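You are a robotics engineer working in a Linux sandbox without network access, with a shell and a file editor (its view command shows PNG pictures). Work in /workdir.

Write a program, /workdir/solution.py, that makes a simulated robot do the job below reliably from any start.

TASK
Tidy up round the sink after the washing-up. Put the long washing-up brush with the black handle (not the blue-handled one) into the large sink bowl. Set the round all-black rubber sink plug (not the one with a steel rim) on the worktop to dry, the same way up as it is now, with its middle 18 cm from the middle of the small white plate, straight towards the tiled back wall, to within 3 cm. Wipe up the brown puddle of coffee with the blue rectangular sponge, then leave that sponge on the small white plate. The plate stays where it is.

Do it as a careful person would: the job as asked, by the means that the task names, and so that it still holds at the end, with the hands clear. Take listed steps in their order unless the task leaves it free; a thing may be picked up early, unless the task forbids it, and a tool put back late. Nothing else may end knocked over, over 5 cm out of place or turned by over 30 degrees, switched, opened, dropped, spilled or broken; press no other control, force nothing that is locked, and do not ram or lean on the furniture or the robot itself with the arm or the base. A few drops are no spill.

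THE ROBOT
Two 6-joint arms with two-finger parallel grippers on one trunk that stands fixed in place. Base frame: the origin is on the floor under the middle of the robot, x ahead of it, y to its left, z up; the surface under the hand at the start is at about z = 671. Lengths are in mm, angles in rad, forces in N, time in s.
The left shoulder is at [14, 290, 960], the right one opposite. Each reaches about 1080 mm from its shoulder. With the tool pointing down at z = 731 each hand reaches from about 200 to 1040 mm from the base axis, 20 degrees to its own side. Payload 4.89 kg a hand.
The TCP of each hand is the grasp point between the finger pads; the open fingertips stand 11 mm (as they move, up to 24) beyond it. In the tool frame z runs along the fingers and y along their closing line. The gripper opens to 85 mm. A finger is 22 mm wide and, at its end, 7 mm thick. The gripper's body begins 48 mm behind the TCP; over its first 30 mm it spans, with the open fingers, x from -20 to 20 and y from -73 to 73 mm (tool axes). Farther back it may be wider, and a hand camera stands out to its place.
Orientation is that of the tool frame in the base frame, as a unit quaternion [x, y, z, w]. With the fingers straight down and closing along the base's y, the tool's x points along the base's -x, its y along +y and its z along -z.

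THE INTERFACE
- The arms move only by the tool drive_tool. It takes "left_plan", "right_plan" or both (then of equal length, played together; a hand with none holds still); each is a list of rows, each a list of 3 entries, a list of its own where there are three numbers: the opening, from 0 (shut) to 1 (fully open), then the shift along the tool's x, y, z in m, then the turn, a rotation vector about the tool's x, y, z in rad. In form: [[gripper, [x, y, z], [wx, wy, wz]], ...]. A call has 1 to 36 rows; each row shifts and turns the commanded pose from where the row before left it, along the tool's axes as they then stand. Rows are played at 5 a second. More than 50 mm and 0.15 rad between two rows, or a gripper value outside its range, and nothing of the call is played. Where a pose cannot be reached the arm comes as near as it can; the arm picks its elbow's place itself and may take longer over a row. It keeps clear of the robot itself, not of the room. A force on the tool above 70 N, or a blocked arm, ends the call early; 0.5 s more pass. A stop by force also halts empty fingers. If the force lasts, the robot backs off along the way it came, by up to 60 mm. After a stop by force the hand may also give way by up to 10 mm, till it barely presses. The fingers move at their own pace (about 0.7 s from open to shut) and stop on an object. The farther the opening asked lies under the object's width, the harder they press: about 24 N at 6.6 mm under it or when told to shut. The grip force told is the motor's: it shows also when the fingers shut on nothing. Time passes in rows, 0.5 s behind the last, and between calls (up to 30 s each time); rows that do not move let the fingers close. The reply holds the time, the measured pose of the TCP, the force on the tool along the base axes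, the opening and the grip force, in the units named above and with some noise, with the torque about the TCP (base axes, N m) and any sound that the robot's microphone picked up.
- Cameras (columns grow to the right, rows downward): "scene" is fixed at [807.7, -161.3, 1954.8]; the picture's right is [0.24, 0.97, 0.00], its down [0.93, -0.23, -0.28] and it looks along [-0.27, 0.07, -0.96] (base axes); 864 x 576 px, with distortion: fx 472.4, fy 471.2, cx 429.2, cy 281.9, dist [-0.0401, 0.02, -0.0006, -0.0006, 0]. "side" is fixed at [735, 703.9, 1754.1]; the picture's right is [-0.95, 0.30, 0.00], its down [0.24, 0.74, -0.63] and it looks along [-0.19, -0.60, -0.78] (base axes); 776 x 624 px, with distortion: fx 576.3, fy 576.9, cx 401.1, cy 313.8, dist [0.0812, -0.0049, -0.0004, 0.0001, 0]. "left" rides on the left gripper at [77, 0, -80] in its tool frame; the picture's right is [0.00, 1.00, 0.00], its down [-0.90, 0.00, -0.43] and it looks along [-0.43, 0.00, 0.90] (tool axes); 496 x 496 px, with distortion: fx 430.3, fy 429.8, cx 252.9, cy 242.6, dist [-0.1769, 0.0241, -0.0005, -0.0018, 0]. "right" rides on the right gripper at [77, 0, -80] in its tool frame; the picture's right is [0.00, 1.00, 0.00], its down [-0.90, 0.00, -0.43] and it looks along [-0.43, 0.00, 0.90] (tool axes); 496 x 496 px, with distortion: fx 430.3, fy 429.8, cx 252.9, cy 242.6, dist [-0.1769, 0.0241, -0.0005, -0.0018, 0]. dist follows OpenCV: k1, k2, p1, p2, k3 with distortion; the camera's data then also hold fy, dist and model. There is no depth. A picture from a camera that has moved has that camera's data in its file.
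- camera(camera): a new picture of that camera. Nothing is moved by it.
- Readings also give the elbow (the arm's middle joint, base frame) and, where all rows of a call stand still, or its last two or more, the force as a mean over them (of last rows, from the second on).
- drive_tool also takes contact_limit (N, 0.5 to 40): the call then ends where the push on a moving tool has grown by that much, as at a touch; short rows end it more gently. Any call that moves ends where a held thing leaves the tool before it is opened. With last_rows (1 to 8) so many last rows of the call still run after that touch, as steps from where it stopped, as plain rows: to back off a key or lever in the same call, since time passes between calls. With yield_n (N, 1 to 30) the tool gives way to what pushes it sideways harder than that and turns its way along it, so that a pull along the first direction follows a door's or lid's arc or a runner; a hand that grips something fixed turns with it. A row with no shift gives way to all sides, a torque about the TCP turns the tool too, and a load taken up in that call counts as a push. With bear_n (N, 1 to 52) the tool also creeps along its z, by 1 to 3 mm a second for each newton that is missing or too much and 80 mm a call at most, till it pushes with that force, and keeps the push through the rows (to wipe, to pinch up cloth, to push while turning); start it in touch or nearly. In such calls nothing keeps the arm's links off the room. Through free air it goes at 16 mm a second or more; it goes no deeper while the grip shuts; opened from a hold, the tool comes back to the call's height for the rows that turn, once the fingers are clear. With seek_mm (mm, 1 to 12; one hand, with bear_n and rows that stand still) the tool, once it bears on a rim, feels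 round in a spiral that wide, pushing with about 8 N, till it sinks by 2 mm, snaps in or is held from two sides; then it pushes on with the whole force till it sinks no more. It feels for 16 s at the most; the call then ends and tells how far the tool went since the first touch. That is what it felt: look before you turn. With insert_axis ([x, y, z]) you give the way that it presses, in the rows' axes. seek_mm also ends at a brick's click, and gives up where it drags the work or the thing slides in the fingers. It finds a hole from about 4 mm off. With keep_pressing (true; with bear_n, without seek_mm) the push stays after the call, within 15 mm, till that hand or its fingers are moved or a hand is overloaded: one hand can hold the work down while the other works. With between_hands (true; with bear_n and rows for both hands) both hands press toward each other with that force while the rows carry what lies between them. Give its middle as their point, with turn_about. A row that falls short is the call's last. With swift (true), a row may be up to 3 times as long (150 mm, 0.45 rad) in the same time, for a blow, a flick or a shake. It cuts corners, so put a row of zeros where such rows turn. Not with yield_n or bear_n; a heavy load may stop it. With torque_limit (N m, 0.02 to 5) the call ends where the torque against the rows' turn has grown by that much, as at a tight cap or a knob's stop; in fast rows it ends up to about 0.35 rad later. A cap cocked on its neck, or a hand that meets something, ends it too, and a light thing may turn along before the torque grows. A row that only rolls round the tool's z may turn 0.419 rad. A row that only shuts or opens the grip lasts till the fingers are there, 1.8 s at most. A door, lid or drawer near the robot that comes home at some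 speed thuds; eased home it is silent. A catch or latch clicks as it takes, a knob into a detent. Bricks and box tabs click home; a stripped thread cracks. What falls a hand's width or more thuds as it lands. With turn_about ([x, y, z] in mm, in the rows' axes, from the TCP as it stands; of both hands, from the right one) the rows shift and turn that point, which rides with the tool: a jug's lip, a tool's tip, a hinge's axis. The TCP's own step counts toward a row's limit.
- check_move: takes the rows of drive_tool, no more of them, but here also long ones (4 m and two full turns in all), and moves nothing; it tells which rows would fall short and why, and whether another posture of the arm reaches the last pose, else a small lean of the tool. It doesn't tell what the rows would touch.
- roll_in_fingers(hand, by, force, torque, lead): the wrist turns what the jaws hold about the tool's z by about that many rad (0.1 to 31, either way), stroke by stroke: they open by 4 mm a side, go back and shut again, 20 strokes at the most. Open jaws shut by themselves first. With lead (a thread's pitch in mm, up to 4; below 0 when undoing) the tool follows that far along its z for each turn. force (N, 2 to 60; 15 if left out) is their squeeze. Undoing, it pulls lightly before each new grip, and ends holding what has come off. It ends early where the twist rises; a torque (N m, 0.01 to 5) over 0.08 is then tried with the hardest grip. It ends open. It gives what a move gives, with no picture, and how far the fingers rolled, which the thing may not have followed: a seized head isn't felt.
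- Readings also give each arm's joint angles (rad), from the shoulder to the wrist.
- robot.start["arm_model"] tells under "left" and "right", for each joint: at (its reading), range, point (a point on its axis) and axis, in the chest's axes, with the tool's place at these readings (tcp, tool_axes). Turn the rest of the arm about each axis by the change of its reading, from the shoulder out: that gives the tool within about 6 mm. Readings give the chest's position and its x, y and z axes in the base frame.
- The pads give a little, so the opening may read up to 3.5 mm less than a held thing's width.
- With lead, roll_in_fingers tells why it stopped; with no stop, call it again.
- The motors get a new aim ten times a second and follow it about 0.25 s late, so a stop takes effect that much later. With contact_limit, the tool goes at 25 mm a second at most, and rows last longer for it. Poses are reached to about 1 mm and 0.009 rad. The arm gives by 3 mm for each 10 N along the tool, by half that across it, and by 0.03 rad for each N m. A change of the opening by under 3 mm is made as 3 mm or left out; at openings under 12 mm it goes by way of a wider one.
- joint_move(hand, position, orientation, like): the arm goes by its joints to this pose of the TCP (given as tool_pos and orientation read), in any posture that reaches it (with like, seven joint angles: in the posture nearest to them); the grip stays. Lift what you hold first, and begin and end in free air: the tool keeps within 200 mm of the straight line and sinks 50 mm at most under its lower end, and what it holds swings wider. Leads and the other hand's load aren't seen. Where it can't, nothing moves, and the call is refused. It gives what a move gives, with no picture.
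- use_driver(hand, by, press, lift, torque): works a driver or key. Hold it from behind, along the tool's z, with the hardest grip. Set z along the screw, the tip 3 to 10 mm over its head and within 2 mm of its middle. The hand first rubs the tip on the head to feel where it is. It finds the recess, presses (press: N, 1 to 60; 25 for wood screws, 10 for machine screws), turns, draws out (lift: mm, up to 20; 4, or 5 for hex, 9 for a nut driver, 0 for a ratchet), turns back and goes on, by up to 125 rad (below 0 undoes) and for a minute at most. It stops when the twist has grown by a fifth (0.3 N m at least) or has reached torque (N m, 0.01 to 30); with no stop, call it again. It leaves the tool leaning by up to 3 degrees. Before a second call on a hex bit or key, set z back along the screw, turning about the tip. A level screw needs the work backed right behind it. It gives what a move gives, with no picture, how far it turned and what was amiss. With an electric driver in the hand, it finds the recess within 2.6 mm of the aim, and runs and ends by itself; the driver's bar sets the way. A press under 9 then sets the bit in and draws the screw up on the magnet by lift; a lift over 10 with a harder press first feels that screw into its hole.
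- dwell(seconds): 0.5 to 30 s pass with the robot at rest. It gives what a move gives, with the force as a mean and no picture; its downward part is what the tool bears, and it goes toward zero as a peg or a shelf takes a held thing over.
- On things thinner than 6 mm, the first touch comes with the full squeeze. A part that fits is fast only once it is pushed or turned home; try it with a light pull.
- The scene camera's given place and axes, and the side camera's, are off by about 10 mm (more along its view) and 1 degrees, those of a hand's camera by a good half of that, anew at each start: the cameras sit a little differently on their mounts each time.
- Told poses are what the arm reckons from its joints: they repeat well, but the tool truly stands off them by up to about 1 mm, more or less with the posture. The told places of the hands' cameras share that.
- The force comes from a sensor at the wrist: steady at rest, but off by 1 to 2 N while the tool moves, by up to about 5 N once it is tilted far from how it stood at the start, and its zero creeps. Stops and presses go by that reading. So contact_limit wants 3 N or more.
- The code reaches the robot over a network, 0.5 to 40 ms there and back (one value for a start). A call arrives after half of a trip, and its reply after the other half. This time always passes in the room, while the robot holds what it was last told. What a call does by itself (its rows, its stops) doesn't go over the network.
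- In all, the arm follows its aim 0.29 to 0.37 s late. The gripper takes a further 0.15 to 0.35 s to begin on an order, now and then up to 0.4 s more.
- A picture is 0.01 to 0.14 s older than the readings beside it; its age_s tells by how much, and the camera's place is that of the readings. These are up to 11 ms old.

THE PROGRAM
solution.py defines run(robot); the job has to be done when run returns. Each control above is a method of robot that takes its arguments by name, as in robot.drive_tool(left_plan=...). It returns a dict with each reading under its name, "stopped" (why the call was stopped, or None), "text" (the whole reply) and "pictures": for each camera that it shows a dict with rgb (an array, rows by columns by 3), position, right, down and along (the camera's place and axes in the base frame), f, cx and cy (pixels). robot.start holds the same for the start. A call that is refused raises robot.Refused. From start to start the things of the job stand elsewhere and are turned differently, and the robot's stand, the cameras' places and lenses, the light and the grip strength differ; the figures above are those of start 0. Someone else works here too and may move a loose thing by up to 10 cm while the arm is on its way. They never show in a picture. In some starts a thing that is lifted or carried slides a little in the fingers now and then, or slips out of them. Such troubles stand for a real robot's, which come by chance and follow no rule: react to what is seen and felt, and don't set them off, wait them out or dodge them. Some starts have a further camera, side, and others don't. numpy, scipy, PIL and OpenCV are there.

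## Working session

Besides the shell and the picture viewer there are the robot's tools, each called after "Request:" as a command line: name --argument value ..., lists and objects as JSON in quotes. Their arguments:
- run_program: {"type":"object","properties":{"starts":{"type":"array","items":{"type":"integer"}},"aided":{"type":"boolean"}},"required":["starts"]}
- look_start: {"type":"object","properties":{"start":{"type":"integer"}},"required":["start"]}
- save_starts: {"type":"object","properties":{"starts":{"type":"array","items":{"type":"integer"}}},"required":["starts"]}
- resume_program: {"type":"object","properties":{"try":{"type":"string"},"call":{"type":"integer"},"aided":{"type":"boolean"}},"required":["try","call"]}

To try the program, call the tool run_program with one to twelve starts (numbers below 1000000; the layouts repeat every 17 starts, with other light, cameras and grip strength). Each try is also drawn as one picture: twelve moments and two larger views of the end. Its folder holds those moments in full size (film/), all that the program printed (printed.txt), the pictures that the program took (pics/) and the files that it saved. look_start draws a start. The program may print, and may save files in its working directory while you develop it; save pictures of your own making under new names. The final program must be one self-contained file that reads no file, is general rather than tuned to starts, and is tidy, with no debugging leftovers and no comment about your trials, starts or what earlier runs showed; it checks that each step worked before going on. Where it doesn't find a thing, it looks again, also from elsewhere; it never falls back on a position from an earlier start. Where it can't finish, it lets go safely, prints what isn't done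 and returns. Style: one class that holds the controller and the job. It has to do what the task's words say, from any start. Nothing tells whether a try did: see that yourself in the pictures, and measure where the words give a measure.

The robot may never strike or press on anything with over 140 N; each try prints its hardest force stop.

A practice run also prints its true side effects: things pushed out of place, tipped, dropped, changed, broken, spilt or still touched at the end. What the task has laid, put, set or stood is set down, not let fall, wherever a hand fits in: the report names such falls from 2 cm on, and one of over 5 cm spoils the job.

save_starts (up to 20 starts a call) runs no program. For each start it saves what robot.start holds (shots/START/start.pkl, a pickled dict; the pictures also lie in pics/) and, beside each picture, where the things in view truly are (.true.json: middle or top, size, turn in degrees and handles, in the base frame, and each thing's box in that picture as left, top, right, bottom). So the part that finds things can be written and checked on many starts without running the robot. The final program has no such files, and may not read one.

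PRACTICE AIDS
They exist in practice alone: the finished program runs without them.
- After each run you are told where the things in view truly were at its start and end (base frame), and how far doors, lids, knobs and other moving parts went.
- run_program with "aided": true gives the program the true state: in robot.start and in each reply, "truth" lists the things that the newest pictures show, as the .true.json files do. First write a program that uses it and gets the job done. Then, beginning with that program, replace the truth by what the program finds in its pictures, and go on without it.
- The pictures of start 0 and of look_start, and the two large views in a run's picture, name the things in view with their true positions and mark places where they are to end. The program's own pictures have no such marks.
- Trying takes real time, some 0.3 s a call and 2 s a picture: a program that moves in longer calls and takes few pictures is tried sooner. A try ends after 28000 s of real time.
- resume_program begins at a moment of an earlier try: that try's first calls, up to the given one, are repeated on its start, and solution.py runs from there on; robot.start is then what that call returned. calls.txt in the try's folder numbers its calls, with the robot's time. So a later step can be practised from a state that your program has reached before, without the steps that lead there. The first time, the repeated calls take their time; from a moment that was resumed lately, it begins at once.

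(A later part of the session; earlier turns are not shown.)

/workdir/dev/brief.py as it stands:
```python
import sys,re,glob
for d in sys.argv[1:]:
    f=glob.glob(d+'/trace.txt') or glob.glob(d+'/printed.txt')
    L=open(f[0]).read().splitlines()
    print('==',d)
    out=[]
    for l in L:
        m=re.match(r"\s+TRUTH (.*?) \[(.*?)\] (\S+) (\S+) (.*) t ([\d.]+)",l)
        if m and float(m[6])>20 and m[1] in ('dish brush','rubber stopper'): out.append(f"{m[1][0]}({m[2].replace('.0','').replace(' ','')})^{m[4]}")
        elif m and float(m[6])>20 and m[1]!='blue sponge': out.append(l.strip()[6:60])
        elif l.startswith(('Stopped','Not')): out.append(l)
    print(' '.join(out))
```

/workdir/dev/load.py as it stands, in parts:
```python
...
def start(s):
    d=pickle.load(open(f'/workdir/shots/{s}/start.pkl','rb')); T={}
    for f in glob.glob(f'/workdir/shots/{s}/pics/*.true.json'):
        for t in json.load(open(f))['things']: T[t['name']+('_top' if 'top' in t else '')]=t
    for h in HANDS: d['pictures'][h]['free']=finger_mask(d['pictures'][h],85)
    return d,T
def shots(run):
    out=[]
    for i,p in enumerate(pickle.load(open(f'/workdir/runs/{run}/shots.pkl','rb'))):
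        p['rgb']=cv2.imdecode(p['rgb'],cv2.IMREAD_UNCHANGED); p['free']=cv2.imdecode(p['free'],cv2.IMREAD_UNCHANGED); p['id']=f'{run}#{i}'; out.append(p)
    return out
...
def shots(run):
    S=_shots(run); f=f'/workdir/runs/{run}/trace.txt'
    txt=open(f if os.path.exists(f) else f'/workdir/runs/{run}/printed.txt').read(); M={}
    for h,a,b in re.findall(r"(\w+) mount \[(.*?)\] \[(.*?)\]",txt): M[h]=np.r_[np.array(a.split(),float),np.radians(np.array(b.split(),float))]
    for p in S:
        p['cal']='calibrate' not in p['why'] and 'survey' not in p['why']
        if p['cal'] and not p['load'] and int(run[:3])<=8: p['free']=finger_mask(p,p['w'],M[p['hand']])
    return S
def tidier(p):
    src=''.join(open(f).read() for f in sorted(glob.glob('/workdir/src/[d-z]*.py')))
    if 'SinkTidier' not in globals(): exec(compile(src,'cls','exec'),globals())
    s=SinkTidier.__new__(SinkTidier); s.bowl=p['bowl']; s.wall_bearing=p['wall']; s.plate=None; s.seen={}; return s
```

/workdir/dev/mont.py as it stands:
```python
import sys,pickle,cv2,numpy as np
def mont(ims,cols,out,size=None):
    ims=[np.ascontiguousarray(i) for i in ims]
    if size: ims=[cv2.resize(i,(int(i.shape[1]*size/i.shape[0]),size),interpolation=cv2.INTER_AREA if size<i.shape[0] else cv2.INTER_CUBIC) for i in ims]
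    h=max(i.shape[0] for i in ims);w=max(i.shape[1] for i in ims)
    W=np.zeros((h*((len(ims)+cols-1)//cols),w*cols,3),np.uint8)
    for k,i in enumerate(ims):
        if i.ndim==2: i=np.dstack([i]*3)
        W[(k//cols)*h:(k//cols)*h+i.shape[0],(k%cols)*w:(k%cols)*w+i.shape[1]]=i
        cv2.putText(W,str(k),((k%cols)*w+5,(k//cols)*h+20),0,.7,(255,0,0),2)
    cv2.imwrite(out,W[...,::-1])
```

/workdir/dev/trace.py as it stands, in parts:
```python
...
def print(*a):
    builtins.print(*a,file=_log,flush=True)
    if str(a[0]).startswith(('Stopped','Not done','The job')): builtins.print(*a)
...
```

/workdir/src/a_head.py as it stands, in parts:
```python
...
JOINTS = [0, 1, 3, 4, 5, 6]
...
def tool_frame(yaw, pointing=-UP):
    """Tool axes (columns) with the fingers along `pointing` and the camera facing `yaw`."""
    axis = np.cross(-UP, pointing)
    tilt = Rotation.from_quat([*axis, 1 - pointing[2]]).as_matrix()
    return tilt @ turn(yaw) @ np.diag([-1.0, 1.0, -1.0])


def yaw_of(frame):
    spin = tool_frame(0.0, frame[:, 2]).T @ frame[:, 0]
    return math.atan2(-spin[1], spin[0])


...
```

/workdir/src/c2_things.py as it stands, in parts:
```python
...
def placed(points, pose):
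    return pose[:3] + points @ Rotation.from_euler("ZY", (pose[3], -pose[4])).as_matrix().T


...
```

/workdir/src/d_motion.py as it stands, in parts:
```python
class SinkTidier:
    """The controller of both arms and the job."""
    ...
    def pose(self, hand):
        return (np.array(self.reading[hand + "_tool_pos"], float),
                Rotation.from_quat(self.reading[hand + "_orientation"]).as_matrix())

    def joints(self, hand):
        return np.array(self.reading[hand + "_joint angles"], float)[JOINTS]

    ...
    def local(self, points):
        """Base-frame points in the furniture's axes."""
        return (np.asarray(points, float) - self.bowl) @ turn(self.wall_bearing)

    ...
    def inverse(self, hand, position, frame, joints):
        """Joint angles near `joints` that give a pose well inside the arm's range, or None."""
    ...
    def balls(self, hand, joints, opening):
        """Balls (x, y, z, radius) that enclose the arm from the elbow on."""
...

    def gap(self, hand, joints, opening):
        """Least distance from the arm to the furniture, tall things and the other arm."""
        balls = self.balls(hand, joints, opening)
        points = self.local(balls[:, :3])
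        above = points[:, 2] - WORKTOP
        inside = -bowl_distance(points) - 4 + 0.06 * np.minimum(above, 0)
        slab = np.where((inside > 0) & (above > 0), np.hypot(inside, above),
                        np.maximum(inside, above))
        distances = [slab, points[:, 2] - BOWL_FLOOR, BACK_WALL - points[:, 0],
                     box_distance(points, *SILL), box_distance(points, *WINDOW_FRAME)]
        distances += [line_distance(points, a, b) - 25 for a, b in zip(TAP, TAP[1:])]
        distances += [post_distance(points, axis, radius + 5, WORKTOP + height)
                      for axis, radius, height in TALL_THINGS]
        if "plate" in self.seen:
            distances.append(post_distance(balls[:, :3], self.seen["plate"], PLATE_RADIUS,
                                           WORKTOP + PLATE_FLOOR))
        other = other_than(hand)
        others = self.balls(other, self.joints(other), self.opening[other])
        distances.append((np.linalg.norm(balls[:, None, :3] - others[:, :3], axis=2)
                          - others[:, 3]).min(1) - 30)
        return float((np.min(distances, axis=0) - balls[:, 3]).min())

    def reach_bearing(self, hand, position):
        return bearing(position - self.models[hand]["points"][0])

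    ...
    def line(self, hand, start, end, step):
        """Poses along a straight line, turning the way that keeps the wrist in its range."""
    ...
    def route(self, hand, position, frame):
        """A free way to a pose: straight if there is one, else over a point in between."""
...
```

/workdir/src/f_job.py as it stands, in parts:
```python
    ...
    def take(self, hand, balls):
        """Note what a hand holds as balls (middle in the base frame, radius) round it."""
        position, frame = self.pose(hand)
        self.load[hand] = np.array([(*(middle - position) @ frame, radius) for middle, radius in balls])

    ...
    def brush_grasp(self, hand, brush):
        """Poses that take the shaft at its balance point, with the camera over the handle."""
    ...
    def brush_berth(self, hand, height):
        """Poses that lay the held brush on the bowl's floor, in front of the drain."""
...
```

Request:
run_program --starts '[5,9,7,13,15,12,29,30,31,32,33,34]' --aided true

```text
start 5: the program ran to its end; ended at 199 s after 109 calls; force stops 0; side effects: none; picture: runs/013_start5/film.png
truly, at the start (base frame, mm): dish brush middle [883.0, -138.0, 937.0], turned -90.0 degrees; large sink bowl top [550.0, -266.0, 667.0], turned -90.0 degrees; rubber stopper middle [895.0, -339.0, 924.0], turned -90.0 degrees; left worktop top [550.0, 370.0, 910.0], turned -90.0 degrees; blue sponge middle [380.0, 50.0, 923.0]; side plate top [456.0, 438.0, 916.0], turned -90.0 degrees; lid middle [814.0, 14.0, 1039.0], turned -50.0 degrees; tap spout middle [765.0, -493.0, 1259.0], turned to 0.0 degrees (shut -42.0, open 42.0); side plate middle [456.0, 438.0, 920.0], turned -90.0 degrees; rinse aid bottle middle [814.0, 14.0, 977.0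], turned -50.0 degrees
truly, at the end (base frame, mm): dish brush middle [562.0, -259.0, 690.0], turned -84.0 degrees; large sink bowl top [550.0, -266.0, 667.0], turned -90.0 degrees; rubber stopper middle [636.0, 438.0, 924.0], turned -5.0 degrees; left worktop top [550.0, 370.0, 910.0], turned -90.0 degrees; blue sponge middle [457.0, 438.0, 929.0]; side plate top [456.0, 438.0, 916.0], turned -90.0 degrees; side plate middle [456.0, 438.0, 920.0], turned -90.0 degrees; tap spout middle [765.0, -493.0, 1259.0], turned to 0.0 degrees (shut -42.0, open 42.0)
truly, parts that move: tap spout turns from -42 (shut) to 42 (open) degrees: 0 at the start, 0 to 0 on the way, 0 at the end; top drawer slides from 0 (shut) to 477 (open) mm: 0 at the start, 0 to 0 on the way, 0 at the end; tap lever turns from 0 (shut) to 28 (open) degrees: 0 at the start, 0 to 0 on the way, 0 at the end; tap heat control turns from 0 (shut) to 60 (open) degrees: 0 at the start, 0 to 0 on the way, 0 at the end
The job is done.

start 9: the program ran to its end; ended at 190 s after 105 calls; force stops 0; side effects: dish brush was dropped, not set down; dish brush was let fall 28 cm into its place; picture: runs/013_start9/film.png
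truly, at the start (base frame, mm): dish brush middle [883.0, -188.0, 937.0], turned -90.0 degrees; large sink bowl top [550.0, -316.0, 667.0], turned -90.0 degrees; rubber stopper middle [895.0, -389.0, 924.0], turned -90.0 degrees; left worktop top [550.0, 320.0, 910.0], turned -90.0 degrees; blue sponge middle [380.0, 0.0, 923.0]; side plate top [414.0, 442.0, 916.0], turned -90.0 degrees; side plate middle [414.0, 442.0, 920.0], turned -90.0 degrees; lid middle [814.0, -36.0, 1039.0], turned -50.0 degrees
truly, at the end (base frame, mm): dish brush middle [628.0, -367.0, 677.0], turned -124.0 degrees; large sink bowl top [550.0, -316.0, 667.0], turned -90.0 degrees; rubber stopper middle [598.0, 440.0, 924.0], turned 0.0 degrees; left worktop top [550.0, 320.0, 910.0], turned -90.0 degrees; blue sponge middle [413.0, 441.0, 929.0]; side plate top [414.0, 442.0, 916.0], turned -90.0 degrees; side plate middle [414.0, 442.0, 920.0], turned -90.0 degrees; tap spout middle [765.0, -543.0, 1259.0], turned to 0.0 degrees (shut -42.0, open 42.0)
truly, parts that move: tap spout turns from -42 (shut) to 42 (open) degrees: 0 at the start, 0 to 0 on the way, 0 at the end; tap lever turns from 0 (shut) to 28 (open) degrees: 0 at the start, 0 to 0 on the way, 0 at the end; tap heat control turns from 0 (shut) to 60 (open) degrees: 0 at the start, 0 to 0 on the way, 0 at the end
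The job is done.

start 7: the program ran to its end; ended at 188 s after 109 calls; force stops 0; side effects: none; picture: runs/013_start7/film.png
truly, at the start (base frame, mm): dish brush middle [883.0, -138.0, 937.0], turned -90.0 degrees; large sink bowl top [550.0, -266.0, 667.0], turned -90.0 degrees; rubber stopper middle [895.0, -339.0, 924.0], turned -90.0 degrees; left worktop top [550.0, 370.0, 910.0], turned -90.0 degrees; blue sponge middle [380.0, 50.0, 923.0]; side plate top [405.0, 391.0, 916.0], turned -90.0 degrees; side plate middle [405.0, 391.0, 920.0], turned -90.0 degrees; lid middle [814.0, 14.0, 1039.0], turned -50.0 degrees
truly, at the end (base frame, mm): dish brush middle [560.0, -262.0, 690.0], turned -88.0 degrees; large sink bowl top [550.0, -266.0, 667.0], turned -90.0 degrees; rubber stopper middle [588.0, 393.0, 924.0], turned -4.0 degrees; left worktop top [550.0, 370.0, 910.0], turned -90.0 degrees; blue sponge middle [407.0, 392.0, 929.0]; side plate top [405.0, 391.0, 916.0], turned -90.0 degrees; side plate middle [405.0, 391.0, 920.0], turned -90.0 degrees; tap spout middle [765.0, -493.0, 1259.0], turned to 0.0 degrees (shut -42.0, open 42.0)
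truly, parts that move: top drawer slides from 0 (shut) to 477 (open) mm: 0 at the start, 0 to 0 on the way, 0 at the end; tap spout turns from -42 (shut) to 42 (open) degrees: 0 at the start, 0 to 0 on the way, 0 at the end; tap lever turns from 0 (shut) to 28 (open) degrees: 0 at the start, 0 to 0 on the way, 0 at the end; tap heat control turns from 0 (shut) to 60 (open) degrees: 0 at the start, 0 to 0 on the way, 0 at the end; second drawer slides from 0 (shut) to 477 (open) mm: 0 at the start, 0 to 0 on the way, 0 at the end
The job is done.

start 13: the program ran to its end; ended at 223 s after 123 calls; force stops 0; side effects: none; picture: runs/013_start13/film.png
truly, at the start (base frame, mm): dish brush middle [883.0, -138.0, 937.0], turned -90.0 degrees; large sink bowl top [550.0, -266.0, 667.0], turned -90.0 degrees; rubber stopper middle [895.0, -339.0, 924.0], turned -90.0 degrees; left worktop top [550.0, 370.0, 910.0], turned -90.0 degrees; blue sponge middle [380.0, 50.0, 923.0]; side plate top [512.0, 487.0, 916.0], turned -90.0 degrees; side plate middle [512.0, 487.0, 920.0], turned -90.0 degrees; lid middle [814.0, 14.0, 1039.0], turned -50.0 degrees; rinse aid bottle middle [814.0, 14.0, 977.0], turned -50.0 degrees
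truly, at the end (base frame, mm): dish brush middle [564.0, -260.0, 690.0], turned -89.0 degrees; large sink bowl top [550.0, -266.0, 667.0], turned -90.0 degrees; rubber stopper middle [695.0, 482.0, 924.0], turned 11.0 degrees; left worktop top [550.0, 370.0, 910.0], turned -90.0 degrees; blue sponge middle [513.0, 485.0, 929.0]; side plate top [512.0, 487.0, 916.0], turned -90.0 degrees; side plate middle [512.0, 487.0, 920.0], turned -90.0 degrees; tap spout middle [765.0, -492.0, 1259.0], turned to 0.0 degrees (shut -42.0, open 42.0)
truly, parts that move: tap spout turns from -42 (shut) to 42 (open) degrees: 0 at the start, 0 to 0 on the way, 0 at the end; tap lever turns from 0 (shut) to 28 (open) degrees: 0 at the start, 0 to 0 on the way, 0 at the end; tap heat control turns from 0 (shut) to 60 (open) degrees: 0 at the start, 0 to 0 on the way, 0 at the end
The job is done.

start 15: the program ran to its end; ended at 230 s after 127 calls; force stops 0; side effects: none; picture: runs/013_start15/film.png
truly, at the start (base frame, mm): dish brush middle [883.0, -88.0, 937.0], turned -90.0 degrees; large sink bowl top [550.0, -216.0, 667.0], turned -90.0 degrees; rubber stopper middle [895.0, -289.0, 924.0], turned -90.0 degrees; left worktop top [550.0, 420.0, 910.0], turned -90.0 degrees; blue sponge middle [380.0, 100.0, 923.0]; side plate top [508.0, 480.0, 916.0], turned -90.0 degrees; side plate middle [508.0, 480.0, 920.0], turned -90.0 degrees; lid middle [814.0, 64.0, 1039.0], turned -50.0 degrees; tap spout middle [765.0, -442.0, 1259.0], turned to 0.0 degrees (shut -42.0, open 42.0)
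truly, at the end (base frame, mm): dish brush middle [561.0, -211.0, 690.0], turned -85.0 degrees; large sink bowl top [550.0, -216.0, 667.0], turned -90.0 degrees; rubber stopper middle [688.0, 478.0, 924.0], turned 24.0 degrees; left worktop top [550.0, 420.0, 910.0], turned -90.0 degrees; blue sponge middle [507.0, 480.0, 929.0]; side plate top [508.0, 480.0, 916.0], turned -90.0 degrees; side plate middle [508.0, 480.0, 920.0], turned -90.0 degrees; tap spout middle [765.0, -442.0, 1259.0], turned to 0.0 degrees (shut -42.0, open 42.0)
truly, parts that move: tap spout turns from -42 (shut) to 42 (open) degrees: 0 at the start, 0 to 0 on the way, 0 at the end; top drawer slides from 0 (shut) to 477 (open) mm: 0 at the start, 0 to 0 on the way, 0 at the end; tap lever turns from 0 (shut) to 28 (open) degrees: 0 at the start, 0 to 0 on the way, 0 at the end; tap heat control turns from 0 (shut) to 60 (open) degrees: 0 at the start, 0 to 0 on the way, 0 at the end; left sink cupboard door turns from 0 (shut) to 108 (open) degrees: 0 at the start, 0 to 0 on the way, 0 at the end; second drawer slides from 0 (shut) to 477 (open) mm: 0 at the start, 0 to 0 on the way, 0 at the end
The job is done.

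start 12: the program ran to its end; ended at 196 s after 108 calls; force stops 0; side effects: none; picture: runs/013_start12/film.png
truly, at the start (base frame, mm): dish brush middle [933.0, -138.0, 937.0], turned -90.0 degrees; large sink bowl top [600.0, -266.0, 667.0], turned -90.0 degrees; rubber stopper middle [945.0, -339.0, 924.0], turned -90.0 degrees; left worktop top [600.0, 370.0, 910.0], turned -90.0 degrees; blue sponge middle [430.0, 50.0, 923.0]; side plate top [509.0, 419.0, 916.0], turned -90.0 degrees; side plate middle [509.0, 419.0, 920.0], turned -90.0 degrees; lid middle [864.0, 14.0, 1039.0], turned -50.0 degrees; tap spout middle [815.0, -493.0, 1259.0], turned to 0.0 degrees (shut -42.0, open 42.0); rinse aid bottle middle [864.0, 14.0, 977.0], turned -50.0 degrees
truly, at the end (base frame, mm): dish brush middle [611.0, -261.0, 690.0], turned -85.0 degrees; large sink bowl top [600.0, -266.0, 667.0], turned -90.0 degrees; rubber stopper middle [692.0, 416.0, 924.0], turned -3.0 degrees; left worktop top [600.0, 370.0, 910.0], turned -90.0 degrees; blue sponge middle [510.0, 419.0, 929.0]; side plate top [509.0, 419.0, 916.0], turned -90.0 degrees; side plate middle [509.0, 419.0, 920.0], turned -90.0 degrees
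truly, parts that move: tap spout turns from -42 (shut) to 42 (open) degrees: 0 at the start, 0 to 0 on the way, 0 at the end; tap lever turns from 0 (shut) to 28 (open) degrees: 0 at the start, 0 to 0 on the way, 0 at the end; tap heat control turns from 0 (shut) to 60 (open) degrees: 0 at the start, 0 to 0 on the way, 0 at the end
The job is done.

start 29: the program ran to its end; ended at 197 s after 108 calls; force stops 0; side effects: none; picture: runs/013_start29/film.png
truly, at the start (base frame, mm): dish brush middle [933.0, -138.0, 937.0], turned -90.0 degrees; large sink bowl top [600.0, -266.0, 667.0], turned -90.0 degrees; rubber stopper middle [945.0, -339.0, 924.0], turned -90.0 degrees; left worktop top [600.0, 370.0, 910.0], turned -90.0 degrees; blue sponge middle [430.0, 50.0, 923.0]; side plate top [509.0, 419.0, 916.0], turned -90.0 degrees; side plate middle [509.0, 419.0, 920.0], turned -90.0 degrees; tap spout middle [815.0, -493.0, 1259.0], turned to 0.0 degrees (shut -42.0, open 42.0); lid middle [864.0, 14.0, 1039.0], turned -50.0 degrees; rinse aid bottle middle [864.0, 14.0, 977.0], turned -50.0 degrees
truly, at the end (base frame, mm): dish brush middle [618.0, -262.0, 690.0], turned -86.0 degrees; large sink bowl top [600.0, -266.0, 667.0], turned -90.0 degrees; rubber stopper middle [692.0, 419.0, 924.0], turned -6.0 degrees; left worktop top [600.0, 370.0, 910.0], turned -90.0 degrees; blue sponge middle [509.0, 417.0, 929.0]; side plate top [509.0, 419.0, 916.0], turned -90.0 degrees; side plate middle [509.0, 419.0, 920.0], turned -90.0 degrees
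truly, parts that move: tap spout turns from -42 (shut) to 42 (open) degrees: 0 at the start, 0 to 0 on the way, 0 at the end; top drawer slides from 0 (shut) to 477 (open) mm: 0 at the start, 0 to 0 on the way, 0 at the end; tap lever turns from 0 (shut) to 28 (open) degrees: 0 at the start, 0 to 0 on the way, 0 at the end; tap heat control turns from 0 (shut) to 60 (open) degrees: 0 at the start, 0 to 0 on the way, 0 at the end
The job is done.

start 30: the program ran to its end; ended at 221 s after 123 calls; force stops 0; side effects: none; picture: runs/013_start30/film.png
truly, at the start (base frame, mm): dish brush middle [883.0, -138.0, 937.0], turned -90.0 degrees; large sink bowl top [550.0, -266.0, 667.0], turned -90.0 degrees; rubber stopper middle [895.0, -339.0, 924.0], turned -90.0 degrees; left worktop top [550.0, 370.0, 910.0], turned -90.0 degrees; blue sponge middle [380.0, 50.0, 923.0]; side plate top [512.0, 487.0, 916.0], turned -90.0 degrees; tap spout middle [765.0, -493.0, 1259.0], turned to 0.0 degrees (shut -42.0, open 42.0); side plate middle [512.0, 487.0, 920.0], turned -90.0 degrees; lid middle [814.0, 14.0, 1039.0], turned -50.0 degrees
truly, at the end (base frame, mm): dish brush middle [564.0, -261.0, 690.0], turned -88.0 degrees; large sink bowl top [550.0, -266.0, 667.0], turned -90.0 degrees; rubber stopper middle [692.0, 486.0, 924.0], turned 12.0 degrees; left worktop top [550.0, 370.0, 910.0], turned -90.0 degrees; blue sponge middle [512.0, 486.0, 929.0]; side plate top [512.0, 487.0, 916.0], turned -90.0 degrees; side plate middle [512.0, 487.0, 920.0], turned -90.0 degrees; tap spout middle [765.0, -493.0, 1259.0], turned to 0.0 degrees (shut -42.0, open 42.0)
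truly, parts that move: tap spout turns from -42 (shut) to 42 (open) degrees: 0 at the start, 0 to 0 on the way, 0 at the end; tap lever turns from 0 (shut) to 28 (open) degrees: 0 at the start, 0 to 0 on the way, 0 at the end; tap heat control turns from 0 (shut) to 60 (open) degrees: 0 at the start, 0 to 0 on the way, 0 at the end
The job is done.

start 31: the program ran to its end; ended at 196 s after 108 calls; force stops 0; side effects: none; picture: runs/013_start31/film.png
truly, at the start (base frame, mm): dish brush middle [883.0, -188.0, 937.0], turned -90.0 degrees; large sink bowl top [550.0, -316.0, 667.0], turned -90.0 degrees; rubber stopper middle [895.0, -389.0, 924.0], turned -90.0 degrees; left worktop top [550.0, 320.0, 910.0], turned -90.0 degrees; blue sponge middle [380.0, 0.0, 923.0]; side plate top [420.0, 282.0, 916.0], turned -90.0 degrees; side plate middle [420.0, 282.0, 920.0], turned -90.0 degrees; lid middle [814.0, -36.0, 1039.0], turned -50.0 degrees; rinse aid bottle middle [814.0, -36.0, 977.0], turned -50.0 degrees; tap spout middle [765.0, -543.0, 1259.0], turned to 0.0 degrees (shut -42.0, open 42.0); brush dish middle [871.0, -70.0, 922.0], turned -90.0 degrees
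truly, at the end (base frame, mm): dish brush middle [560.0, -310.0, 690.0], turned -85.0 degrees; large sink bowl top [550.0, -316.0, 667.0], turned -90.0 degrees; rubber stopper middle [600.0, 282.0, 924.0], turned -3.0 degrees; left worktop top [550.0, 320.0, 910.0], turned -90.0 degrees; blue sponge middle [419.0, 281.0, 929.0]; side plate top [420.0, 282.0, 916.0], turned -90.0 degrees; side plate middle [420.0, 282.0, 920.0], turned -90.0 degrees
truly, parts that move: tap spout turns from -42 (shut) to 42 (open) degrees: 0 at the start, 0 to 0 on the way, 0 at the end; tap lever turns from 0 (shut) to 28 (open) degrees: 0 at the start, 0 to 0 on the way, 0 at the end; tap heat control turns from 0 (shut) to 60 (open) degrees: 0 at the start, 0 to 0 on the way, 0 at the end
The job is done.

start 32: the program ran to its end; ended at 380 s after 223 calls; force stops 0; side effects: none; picture: runs/013_start32/film.png
truly, at the start (base frame, mm): dish brush middle [883.0, -88.0, 937.0], turned -90.0 degrees; large sink bowl top [550.0, -216.0, 667.0], turned -90.0 degrees; rubber stopper middle [895.0, -289.0, 924.0], turned -90.0 degrees; left worktop top [550.0, 420.0, 910.0], turned -90.0 degrees; blue sponge middle [380.0, 100.0, 923.0]; side plate top [508.0, 480.0, 916.0], turned -90.0 degrees; side plate middle [508.0, 480.0, 920.0], turned -90.0 degrees; lid middle [814.0, 64.0, 1039.0], turned -50.0 degrees; tap spout middle [765.0, -442.0, 1259.0], turned to 0.0 degrees (shut -42.0, open 42.0)
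truly, at the end (base frame, mm): dish brush middle [676.0, 426.0, 934.0], turned -68.0 degrees; large sink bowl top [550.0, -216.0, 667.0], turned -90.0 degrees; rubber stopper middle [678.0, 488.0, 924.0], turned 17.0 degrees; left worktop top [550.0, 420.0, 910.0], turned -90.0 degrees; blue sponge middle [507.0, 480.0, 929.0]; side plate top [506.0, 480.0, 916.0], turned -89.0 degrees; side plate middle [506.0, 480.0, 920.0], turned -89.0 degrees; tap spout middle [765.0, -442.0, 1259.0], turned to 0.0 degrees (shut -42.0, open 42.0)
truly, parts that move: tap spout turns from -42 (shut) to 42 (open) degrees: 0 at the start, 0 to 0 on the way, 0 at the end; top drawer slides from 0 (shut) to 477 (open) mm: 0 at the start, 0 to 0 on the way, 0 at the end; tap lever turns from 0 (shut) to 28 (open) degrees: 0 at the start, 0 to 0 on the way, 0 at the end; tap heat control turns from 0 (shut) to 60 (open) degrees: 0 at the start, 0 to 0 on the way, 0 at the end; second drawer slides from 0 (shut) to 477 (open) mm: 0 at the start, 0 to 0 on the way, 0 at the end
Not done: put the brush into the large bowl (the brush is out of reach).

start 33: the program ran to its end; ended at 227 s after 124 calls; force stops 0; side effects: none; picture: runs/013_start33/film.png
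truly, at the start (base frame, mm): dish brush middle [883.0, -88.0, 937.0], turned -90.0 degrees; large sink bowl top [550.0, -216.0, 667.0], turned -90.0 degrees; rubber stopper middle [895.0, -289.0, 924.0], turned -90.0 degrees; left worktop top [550.0, 420.0, 910.0], turned -90.0 degrees; blue sponge middle [380.0, 100.0, 923.0]; side plate top [507.0, 558.0, 916.0], turned -90.0 degrees; side plate middle [507.0, 558.0, 920.0], turned -90.0 degrees; tap spout middle [765.0, -442.0, 1259.0], turned to 0.0 degrees (shut -42.0, open 42.0); top drawer middle [563.0, 382.0, 780.0], slid to 0.0 (shut 0.0, open 477.0)
truly, at the end (base frame, mm): dish brush middle [571.0, -208.0, 690.0], turned -90.0 degrees; large sink bowl top [550.0, -216.0, 667.0], turned -90.0 degrees; rubber stopper middle [687.0, 555.0, 924.0], turned 32.0 degrees; left worktop top [550.0, 420.0, 910.0], turned -90.0 degrees; blue sponge middle [507.0, 557.0, 929.0]; side plate top [507.0, 558.0, 916.0], turned -90.0 degrees; side plate middle [507.0, 558.0, 920.0], turned -90.0 degrees; tap spout middle [765.0, -442.0, 1259.0], turned to 0.0 degrees (shut -42.0, open 42.0)
truly, parts that move: tap spout turns from -42 (shut) to 42 (open) degrees: 0 at the start, 0 to 0 on the way, 0 at the end; top drawer slides from 0 (shut) to 477 (open) mm: 0 at the start, 0 to 0 on the way, 0 at the end; tap lever turns from 0 (shut) to 28 (open) degrees: 0 at the start, 0 to 0 on the way, 0 at the end; tap heat control turns from 0 (shut) to 60 (open) degrees: 0 at the start, 0 to 0 on the way, 0 at the end; second drawer slides from 0 (shut) to 477 (open) mm: 0 at the start, 0 to 0 on the way, 0 at the end
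The job is done.

start 34: the program ran to its end; ended at 195 s after 110 calls; force stops 0; side effects: none; picture: runs/013_start34/film.png
truly, at the start (base frame, mm): dish brush middle [883.0, -188.0, 937.0], turned -90.0 degrees; large sink bowl top [550.0, -316.0, 667.0], turned -90.0 degrees; rubber stopper middle [895.0, -389.0, 924.0], turned -90.0 degrees; left worktop top [550.0, 320.0, 910.0], turned -90.0 degrees; blue sponge middle [380.0, 0.0, 923.0]; side plate top [451.0, 221.0, 916.0], turned -90.0 degrees; side plate middle [451.0, 221.0, 920.0], turned -90.0 degrees; lid middle [814.0, -36.0, 1039.0], turned -50.0 degrees; tap spout middle [765.0, -543.0, 1259.0], turned to 0.0 degrees (shut -42.0, open 42.0); rinse aid bottle middle [814.0, -36.0, 977.0], turned -50.0 degrees; top drawer middle [563.0, 282.0, 780.0], slid to 0.0 (shut 0.0, open 477.0)
truly, at the end (base frame, mm): dish brush middle [562.0, -310.0, 690.0], turned -88.0 degrees; large sink bowl top [550.0, -316.0, 667.0], turned -90.0 degrees; rubber stopper middle [636.0, 220.0, 924.0], turned -4.0 degrees; left worktop top [550.0, 320.0, 910.0], turned -90.0 degrees; blue sponge middle [450.0, 221.0, 929.0]; side plate top [451.0, 221.0, 916.0], turned -90.0 degrees; side plate middle [451.0, 221.0, 920.0], turned -90.0 degrees; tap spout middle [765.0, -543.0, 1259.0], turned to 0.0 degrees (shut -42.0, open 42.0)
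truly, parts that move: tap spout turns from -42 (shut) to 42 (open) degrees: 0 at the start, 0 to 0 on the way, 0 at the end; top drawer slides from 0 (shut) to 477 (open) mm: 0 at the start, 0 to 0 on the way, 0 at the end; tap lever turns from 0 (shut) to 28 (open) degrees: 0 at the start, 0 to 0 on the way, 0 at the end; tap heat control turns from 0 (shut) to 60 (open) degrees: 0 at the start, 0 to 0 on the way, 0 at the end
The job is done.
```

```bash
cd /workdir; cat > dev/tr.sh <<'E'
#!/bin/bash
# run, from-pattern, n lines
awk -v p="$2" '$0~p{f=1} f' /workdir/runs/$1/trace.txt | grep -v "^  shot\|jaws .* 85" | sed 's/stopped in row/row/; s/err //; s/{.contact_limit.: /{/; s/(right hand)://; s/(left hand)://; s/the force on the tool changed.*/force/;s/  */ /g' | cut -c1-150 | head -$3
E
chmod +x dev/tr.sh; dev/tr.sh 013_start9 "FIT measure" 16; echo; dev/tr.sh 013_start32 "FIT measure" 48; python dev/brief.py runs/013_start{5,7,12,13,15,33,34} | cut -c1-300
```

```text
 FIT measure_brush brush ([890.27, -246.61, 937.99, 1.9, 0.18], 1.5)
 jaws right 36.0 -> 36.4 0.0
 53.6 r n=4 to [ 850 -200 987] [-0.5 -0.3 0.1] yaw 103 w 36.4 0.1 F [0.2, 0.6, 0.1] gap 43 
 FIT is_at brush ([889.72, -247.16, 939.69, 1.91, 0.21], 1.01)
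 57.1 r n=12 to [ 872 -193 948] [ 0.6 -0.4 -0.4] yaw 103 w 36.4 0.0 F [0.3, 0.2, -0.2] gap 21 {5} 
 jaws right 0.0 -> 12.4 33.1
 60.1 r n=4 to [ 869 -194 988] [0.5 0.1 0.8] yaw 103 w 12.4 32.7 F [0.7, 0.5, -2.0] gap -17 
 TRUTH dish brush [880.0, -189.0, 978.0] -91.0 1 [950.0, 1006.0] t 60.1
 61.9 r n=4 to [ 832 -259 1014] [0.3 0.3 0. ] yaw 103 w 12.4 32.7 F [0.3, 0.9, -1.4] gap 27 
 TRUTH dish brush [843.0, -254.0, 1003.0] -91.0 1 [975.0, 1031.0] t 61.9
 63.4 r n=8 to [ 564 -315 1000] [122.6 24.3 6.3] yaw 104 w 0.0 24.7 F [0.5, 0.8, -0.2] gap 73 STOP row 4 the held thing left the tool; the commanded p
 TRUTH dish brush [614.0, -360.0, 684.0] -123.0 145 [625.0, 743.0] t 63.4
 jaws right 45.0 -> 45.2 0.1
 70.9 r n=19 to [ 626 -290 1048] [ 0.1 -0.3 -0.5] yaw 0 w 85.2 0.1 F [0.8, 0.1, 0.2] gap 94 
 TRUTH dish brush [628.0, -367.0, 677.0] -124.0 168 [643.0, 712.0] t 70.9
 FOUND brush [ 5.8708e+02 -4.0663e+02 6.8976e+02 6.1000e-01 -1.4000e-01]

 FIT measure_brush brush ([890.22, -145.27, 940.01, 1.89, 0.16], 1.49)
 jaws right 36.0 -> 35.8 0.0
 52.0 r n=4 to [850 -98 988] [ 0.8 -0.3 -0.3] yaw 103 w 35.8 0.1 F [-1.2, 2.0, -0.1] gap 44 
 FIT is_at brush ([889.31, -145.93, 941.63, 1.92, 0.22], 0.87)
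 55.4 r n=12 to [872 -91 949] [ 0.1 -0.2 0.4] yaw 103 w 35.8 0.1 F [-1.0, 2.6, 0.9] gap 23 {5} 
 jaws right 0.0 -> 12.5 27.2
 58.2 r n=4 to [869 -93 990] [-0.1 -0.5 0.2] yaw 104 w 12.5 26.4 F [-0.6, 2.3, -0.6] gap -15 
 TRUTH dish brush [881.0, -89.0, 977.0] -90.0 1 [950.0, 1005.0] t 58.2
 60.0 r n=4 to [ 868 -168 1015] [-0.4 0.2 -0.4] yaw 104 w 12.5 26.6 F [-0.5, 2.7, -0.3] gap 14 
 TRUTH dish brush [880.0, -164.0, 1002.0] -90.0 1 [974.0, 1031.0] t 60.0
 64.3 r n=15 to [ 633 188 1000] [ 0.2 0.2 -1.1] yaw 104 w 12.5 26.9 F [-0.9, 1.8, -0.3] gap 50 
 TRUTH dish brush [645.0, 192.0, 987.0] -90.0 1 [958.0, 1015.0] t 64.3
 67.9 r n=20 to [633 188 920] [ 0. 0.2 26.5] yaw 104 w 12.5 26.7 F [-0.5, 2.2, 1.5] gap -3 {4} STOP row 16 force
 TRUTH dish brush [645.0, 191.0, 935.0] -91.0 1 [908.0, 961.0] t 67.9
 jaws right 30.0 -> 30.4 0.2
 70.6 r n=3 to [ 599 176 1006] [ 0.1 -0.2 -0.4] yaw 104 w 30.4 0.0 F [-0.8, 1.4, 0.1] gap 87 
 75.4 r n=21 to [ 390 -300 1210] [-2.7 1.4 2.2] yaw 0 w 30.4 0.0 F [-0.1, -0.6, 0.3] gap 237 
 76.7 l n=3 to [ 426 428 1213] [ 0.3 0. -0.5] yaw 0 w 85.1 0.2 F [0.0, -0.2, -0.3] gap 302 
 FOUND plate [506.27 479.88 910. -0. 0. ]
 80.5 l n=4 to [ 350 430 1240] [ 0.2 -0.7 0. ] yaw 0 w 85.1 0.0 F [0.3, 0.3, -0.3] gap 330 
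 83.1 r n=10 to [ 721 -276 1175] [0.2 0.6 0.7] yaw 0 w 85.1 0.0 F [-0.8, 1.2, 0.0] gap 72 
 FOUND plug [ 895.92 -288.41 910. 0. 0. ]
 88.0 r n=19 to [ 834 -231 1038] [-0.3 0.4 -1.1] yaw 47 w 85.1 0.0 F [1.6, 0.1, 0.0] gap 33 
 FIT close_in_on_plug plug ([895.67, -288.57, 910.0, 0.0, 0.0], 0.88)
 jaws right 28.0 -> 28.2 0.1
 91.0 r n=3 to [ 850 -247 973] [0.6 0.1 0.5] yaw 47 w 28.2 0.1 F [1.1, 0.4, 0.9] gap 46 
 FIT is_at plug ([896.91, -289.13, 910.0, 0.0, 0.0], 0.53)
 93.6 r n=9 to [ 863 -258 942] [-1.1 0.4 -0.4] yaw 47 w 28.2 0.2 F [0.9, 0.1, 0.2] gap 25 {5} 
 94.4 r n=1 to [ 863 -258 942] [-0.1 -0.3 0.4] yaw 47 w 28.2 0.1 F [1.1, -0.3, -0.2] gap 25 
 jaws right 0.0 -> 12.5 26.8
 97.2 r n=4 to [ 859 -255 988] [-0.2 0.2 0.1] yaw 48 w 12.5 26.6 F [1.3, 0.8, -1.1] gap 12 
 TRUTH rubber stopper [892.0, -285.0, 970.0] -89.0 1 [955.0, 985.0] t 97.2
 98.9 r n=4 to [ 783 -255 1013] [ 0.1 0. -0.9] yaw 48 w 12.5 26.7 F [1.7, 0.1, -1.3] gap 29 
 TRUTH rubber stopper [817.0, -285.0, 994.0] -89.0 1 [979.0, 1009.0] t 98.9
 105.4 r n=28 to [651 137 987] [ 2.4 0.1 -0.9] yaw 133 w 12.5 27.0 F [-1.5, 1.6, 0.1] gap 36 
 TRUTH rubber stopper [686.0, 168.0, 969.0] -3.0 2 [953.0, 984.0] t 105.4
 107.3 r n=17 to [653 137 922] [-0.5 -0.2 47.9] yaw 133 w 12.5 26.6 F [-1.9, 2.6, 0.1] gap 21 {4} STOP row 7 force
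 TRUTH rubber stopper [686.0, 168.0, 953.0] -3.0 2 [937.0, 968.0] t 107.3
 108.5 r n=12 to [653 137 922] [ 0. 0.5 47.3] yaw 133 w 12.5 26.8 F [-1.2, 2.8, 1.5] gap 20 {9} STOP row 4 force
 109.9 r n=12 to [653 137 922] [-0.2 0.3 47.4] yaw 133 w 12.5 27.3 F [-0.8, 2.3, 2.0] gap 20 {14} STOP row 4 force
 jaws right 28.0 -> 28.5 0.0
 112.3 r n=3 to [ 626 113 1033] [ 1.1 0.1 -3.2] yaw 133 w 28.5 0.1 F [-1.5, 2.4, 0.3] gap 112 
 TRUTH dish brush [639.0, 185.0, 934.0] -92.0 0 [908.0, 960.0] t 112.3
 TRUTH rubber stopper [689.0, 165.0, 924.0] 1.0 0 [910.0, 938.0] t 112.3
 118.0 r n=25 to [ 390 -300 1210] [-0.7 1.3 1.3] yaw 0 w 28.5 0.1 F [0.9, 0.0, 0.1] gap 235 
 120.8 l n=11 to [ 615 137 1213] [-0.3 -0.4 0.2] yaw 0 w 85.1 0.1 F [0.3, 0.3, 0.1] gap 243 
 FOUND plug [687.75 165.74 910. 0. 0. ]
 125.1 l n=16 to [ 610 197 1038] [ 0.5 -0.4 -0.1] yaw 68 w 85.1 0.1 F [0.5, -1.8, 1.0] gap 104 
== runs/013_start5
d(880,-139,977)^1 d(879,-214,1003)^1 d(568,-261,985)^40 d(569,-262,771)^40 d(568,-260,708)^40 d(569,-260,703)^40 d(562,-259,690)^1 r(889,-337,962)^8 r(825,-299,988)^8 r(634,436,962)^8 r(635,437,925)^2
== runs/013_start7
d(880,-140,977)^1 d(826,-193,1001)^4 d(569,-264,979)^35 d(570,-264,770)^35 d(569,-262,702)^34 d(560,-262,690)^1 r(890,-337,969)^0 r(825,-299,993)^1 r(588,392,973)^1 r(588,393,925)^2
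== runs/013_start12
d(929,-140,977)^5 d(876,-192,1002)^5 d(619,-263,985)^37 d(619,-263,771)^41 d(618,-261,703)^41 d(611,-261,690)^1 r(941,-336,971)^4 r(875,-299,996)^4 r(691,417,970)^5 r(691,416,926)^5
== runs/013_start13
d(880,-140,977)^1 d(842,-204,1001)^1 d(569,-261,988)^32 d(569,-262,769)^32 d(568,-261,701)^31 d(564,-260,690)^1 r(890,-336,970)^0 r(824,-300,995)^0 r(686,117,971)^1 r(686,118,925)^3 r(681,121,970)^1 r(694,483,971)^4 r(695,483,926)^4
== runs/013_start15
d(880,-89,977)^1 d(880,-164,1002)^1 d(569,-214,983)^38 d(568,-213,770)^38 d(569,-211,702)^38 d(561,-211,690)^1 r(890,-284,969)^1 r(816,-285,994)^1 r(683,166,968)^1 r(682,166,925)^1 r(677,169,969)^0 r(688,478,971)^1 r(688,478,925)^2
== runs/013_start33
d(879,-89,977)^2 d(826,-143,1002)^2 d(572,-209,980)^23 d(572,-209,771)^23 d(572,-208,698)^20 d(571,-208,690)^1 r(892,-285,969)^0 r(817,-285,994)^0 r(686,167,969)^0 r(687,167,924)^1 r(681,169,970)^1 r(687,555,970)^1 r(687,555,925)^1
== runs/013_start34
d(879,-190,977)^1 d(841,-254,1002)^1 d(569,-311,987)^32 d(569,-311,771)^32 d(569,-310,705)^31 d(569,-309,701)^31 d(562,-310,690)^1 r(890,-387,971)^3 r(814,-387,996)^3 r(635,220,969)^5 r(635,221,926)^5
```

Request:
save_starts --starts '[32]'

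```text
shots/32: start.pkl, pics/000_scene.true.json, pics/000_right.true.json, pics/000_left.true.json, pics/000_side.true.json
```

```bash
cd /workdir; grep -E "mount|^bowl" runs/013_start32/trace.txt; cat > /tmp/b.py <<'E'
exec(open('/workdir/dev/load.py').read())
exec(''.join(open(f).read() for f in sorted(glob.glob('/workdir/src/[d-z]*.py'))))
class R: pass
r=R(); r.start=pickle.load(open('/workdir/shots/32/start.pkl','rb'))
s=SinkTidier(r); S=shots('013_start32'); s.bowl=S[12]['bowl']; s.wall_bearing=S[12]['wall']
s.reading=dict(r.start)
def put(h,p,f):
    s.reading[h+'_tool_pos']=p; s.reading[h+'_orientation']=Rotation.from_matrix(f).as_quat()
    j=s.inverse(h,np.array(p,float),f,s.models[h]['at'].copy()); a=np.zeros(7); a[JOINTS]=j; s.reading[h+'_joint angles']=a
put('left',(350,430,1240),tool_frame(0))
brush=np.array([890.22, -145.27, 940.01, 1.89, 0.16])
poses=s.brush_grasp('right',brush); put('right',*poses[2]); s.reading['right_gripper_width']=12.5; s.opening['right']=0
middles = placed(np.array([(-95, 0, 0), (-50, 0, 0), (0, 0, 0), (105, 0, 0), (180, -15, -25)]), brush)
s.take('right', zip(middles, (13, 13, 13, 13, 34)))
put('right',(868,-168,1015),poses[2][1])
print(s.models['right']['at'],s.models['right']['range'].T, s.joints('right'))
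room=s.room
def rr(h,p,o):
    v=room(h,p,o); print(p[0][0].round(),round(math.degrees(yaw_of(p[0][1]))),p[0][1][2,2].round(2),round(v,1),[round(room(h,[q],o),1) for q in p]); return v
s.room=rr
try: s.brush_berth('right',39)
except Exception as e: print(e)
E
python /tmp/b.py | head -24
```

```text
right mount [ 0.4 -3.5  4.8] [0.21 0.11 0.33]
left mount [-0.5 -0.3 -7.1] [ 0.07  0.1  -0.31]
bowl [ 631.9 -212.5    0. ] -0.15
[ 0.35221 -0.04363  1.49348  1.44985  1.57027  0.35238] [[-2.96706 -1.65806  0.03491 -1.15192 -2.96706 -3.05433]
 [ 2.96706  1.95477  2.86234  4.76475  2.96706  3.05433]] [ 0.11228948  0.63594587  1.27872543  2.45517183  1.46313914 -1.66376838]
[ 567. -212. 1000.] 105 -0.85 -51.5 [85.2, 57.5, -10.6, -51.2]
[ 587. -212. 1000.] 105 -0.85 -51.2 [85.2, 57.4, -3.4, -51.2]
[ 567. -212. 1000.] 105 -1.0 37.7 [84.5, 53.3, 47.9, 37.4]
```

```bash
cd /workdir; cat >> /tmp/b.py <<'E'
s.room=room
b=s.brush_berth('right',39)[0]
print('gap',s.gap('right',s.joints('right'),0))
def rr(h,p,o):
    v=room(h,p,o); print(len(p),round(v,1),[round(max(-99,room(h,[q],o))) for q in p][:14]); return v
s.room=rr
print(s.route('right',*b) is None)
print(s.local(s.balls('right',s.joints('right'),0)[-12:,:3]).round())
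E
python /tmp/b.py | tail -22; grep -n "Refus\|refus" runs/013_start32/calls.txt | head; sed -n '38,46p' runs/013_start32/calls.txt | cut -c1-200
```

```text
1 84.5 [85]
8 -0.4 [1, 0, 8, 23, 41, 60, 80, 85]
11 -7.5 [-8, 0, 1, 12, 28, 47, 67, 87, 108, 102, 85]
13 1.1 [1, 5, 24, 51, 81, 97, 100, 104, 99, 95, 92, 90, 85]
10 3.5 [4, 4, 13, 27, 43, 61, 79, 97, 92, 85]
15 2.5 [3, 6, 20, 41, 65, 90, 104, 108, 108, 103, 104, 91, 87, 90]
16 1.3 [1, 8, 30, 60, 93, 104, 109, 113, 115, 111, 111, 99, 93, 91]
10 5.6 [6, 5, 9, 17, 28, 34, 43, 60, 79, 85]
20 3.1 [3, 11, 33, 62, 94, 99, 103, 107, 109, 108, 111, 109, 107, 106]
True
[[ 210.  -53. 1092.]
 [ 179.   29. 1051.]
 [ 212.   38. 1029.]
 [ 235.   45. 1009.]
 [ 232.   41. 1085.]
 [ 235.   44. 1044.]
 [ 242.   47. 1013.]
 [ 284.  -98.  991.]
 [ 270.  -56.  998.]
 [ 254.   -9. 1006.]
 [ 221.   89. 1022.]
 [ 211.  168. 1010.]]
38 70.6 s drive_tool
39 75.4 s drive_tool
40 76.7 s drive_tool
41 76.7 s camera
42 79.1 s drive_tool
43 80.5 s drive_tool
44 83.1 s drive_tool
45 83.2 s camera
46 88.0 s drive_tool
```

```bash
cd /workdir; cat >> /tmp/b.py <<'E'
import inspect,textwrap
src=open('/workdir/src/d_motion.py').read(); a=src.index('    def gap('); e=src.index('    def reach_bearing')
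exec(textwrap.dedent(src[a:e]).replace('def gap','def why').replace('return float((np.min(distances, axis=0) - balls[:, 3]).min())','D=np.array(distances)-balls[:,3]; return [(tuple(map(int,np.unravel_index(i,D.shape))),round(D.flat[i])) for i in np.argsort(D,axis=None)[:3]]'))
j=s.joints('right'); print('WHY',why(s,'right',j,0))
for p,f in s.line('right',s.pose('right'),b,40.)[:3]:
    j=s.inverse('right',p,f,j); print('WHY',p.round(),why(s,'right',j,0))
print('WHY',s.local(s.balls('right',s.joints('right'),0)[[0,11,12,16,17,21,22,27],:3]).round().tolist())
E
python /tmp/b.py | grep WHY
```

```text
WHY [((10, 12), 14), ((4, 36), 19), ((2, 35), 19)]
WHY [ 830. -174. 1013.] [((10, 12), 1), ((10, 10), 24), ((10, 11), 25)]
WHY [ 793. -179. 1011.] [((10, 12), 0), ((10, 11), 25), ((10, 10), 33)]
WHY [ 755. -185. 1009.] [((10, 12), 8), ((10, 11), 32), ((10, 13), 44)]
WHY [[-321.0, -173.0, 1302.0], [45.0, -131.0, 1170.0], [48.0, -156.0, 1170.0], [31.0, -5.0, 1170.0], [7.0, -9.0, 1176.0], [166.0, 22.0, 1136.0], [153.0, 17.0, 1157.0], [184.0, 28.0, 1105.0]]
```

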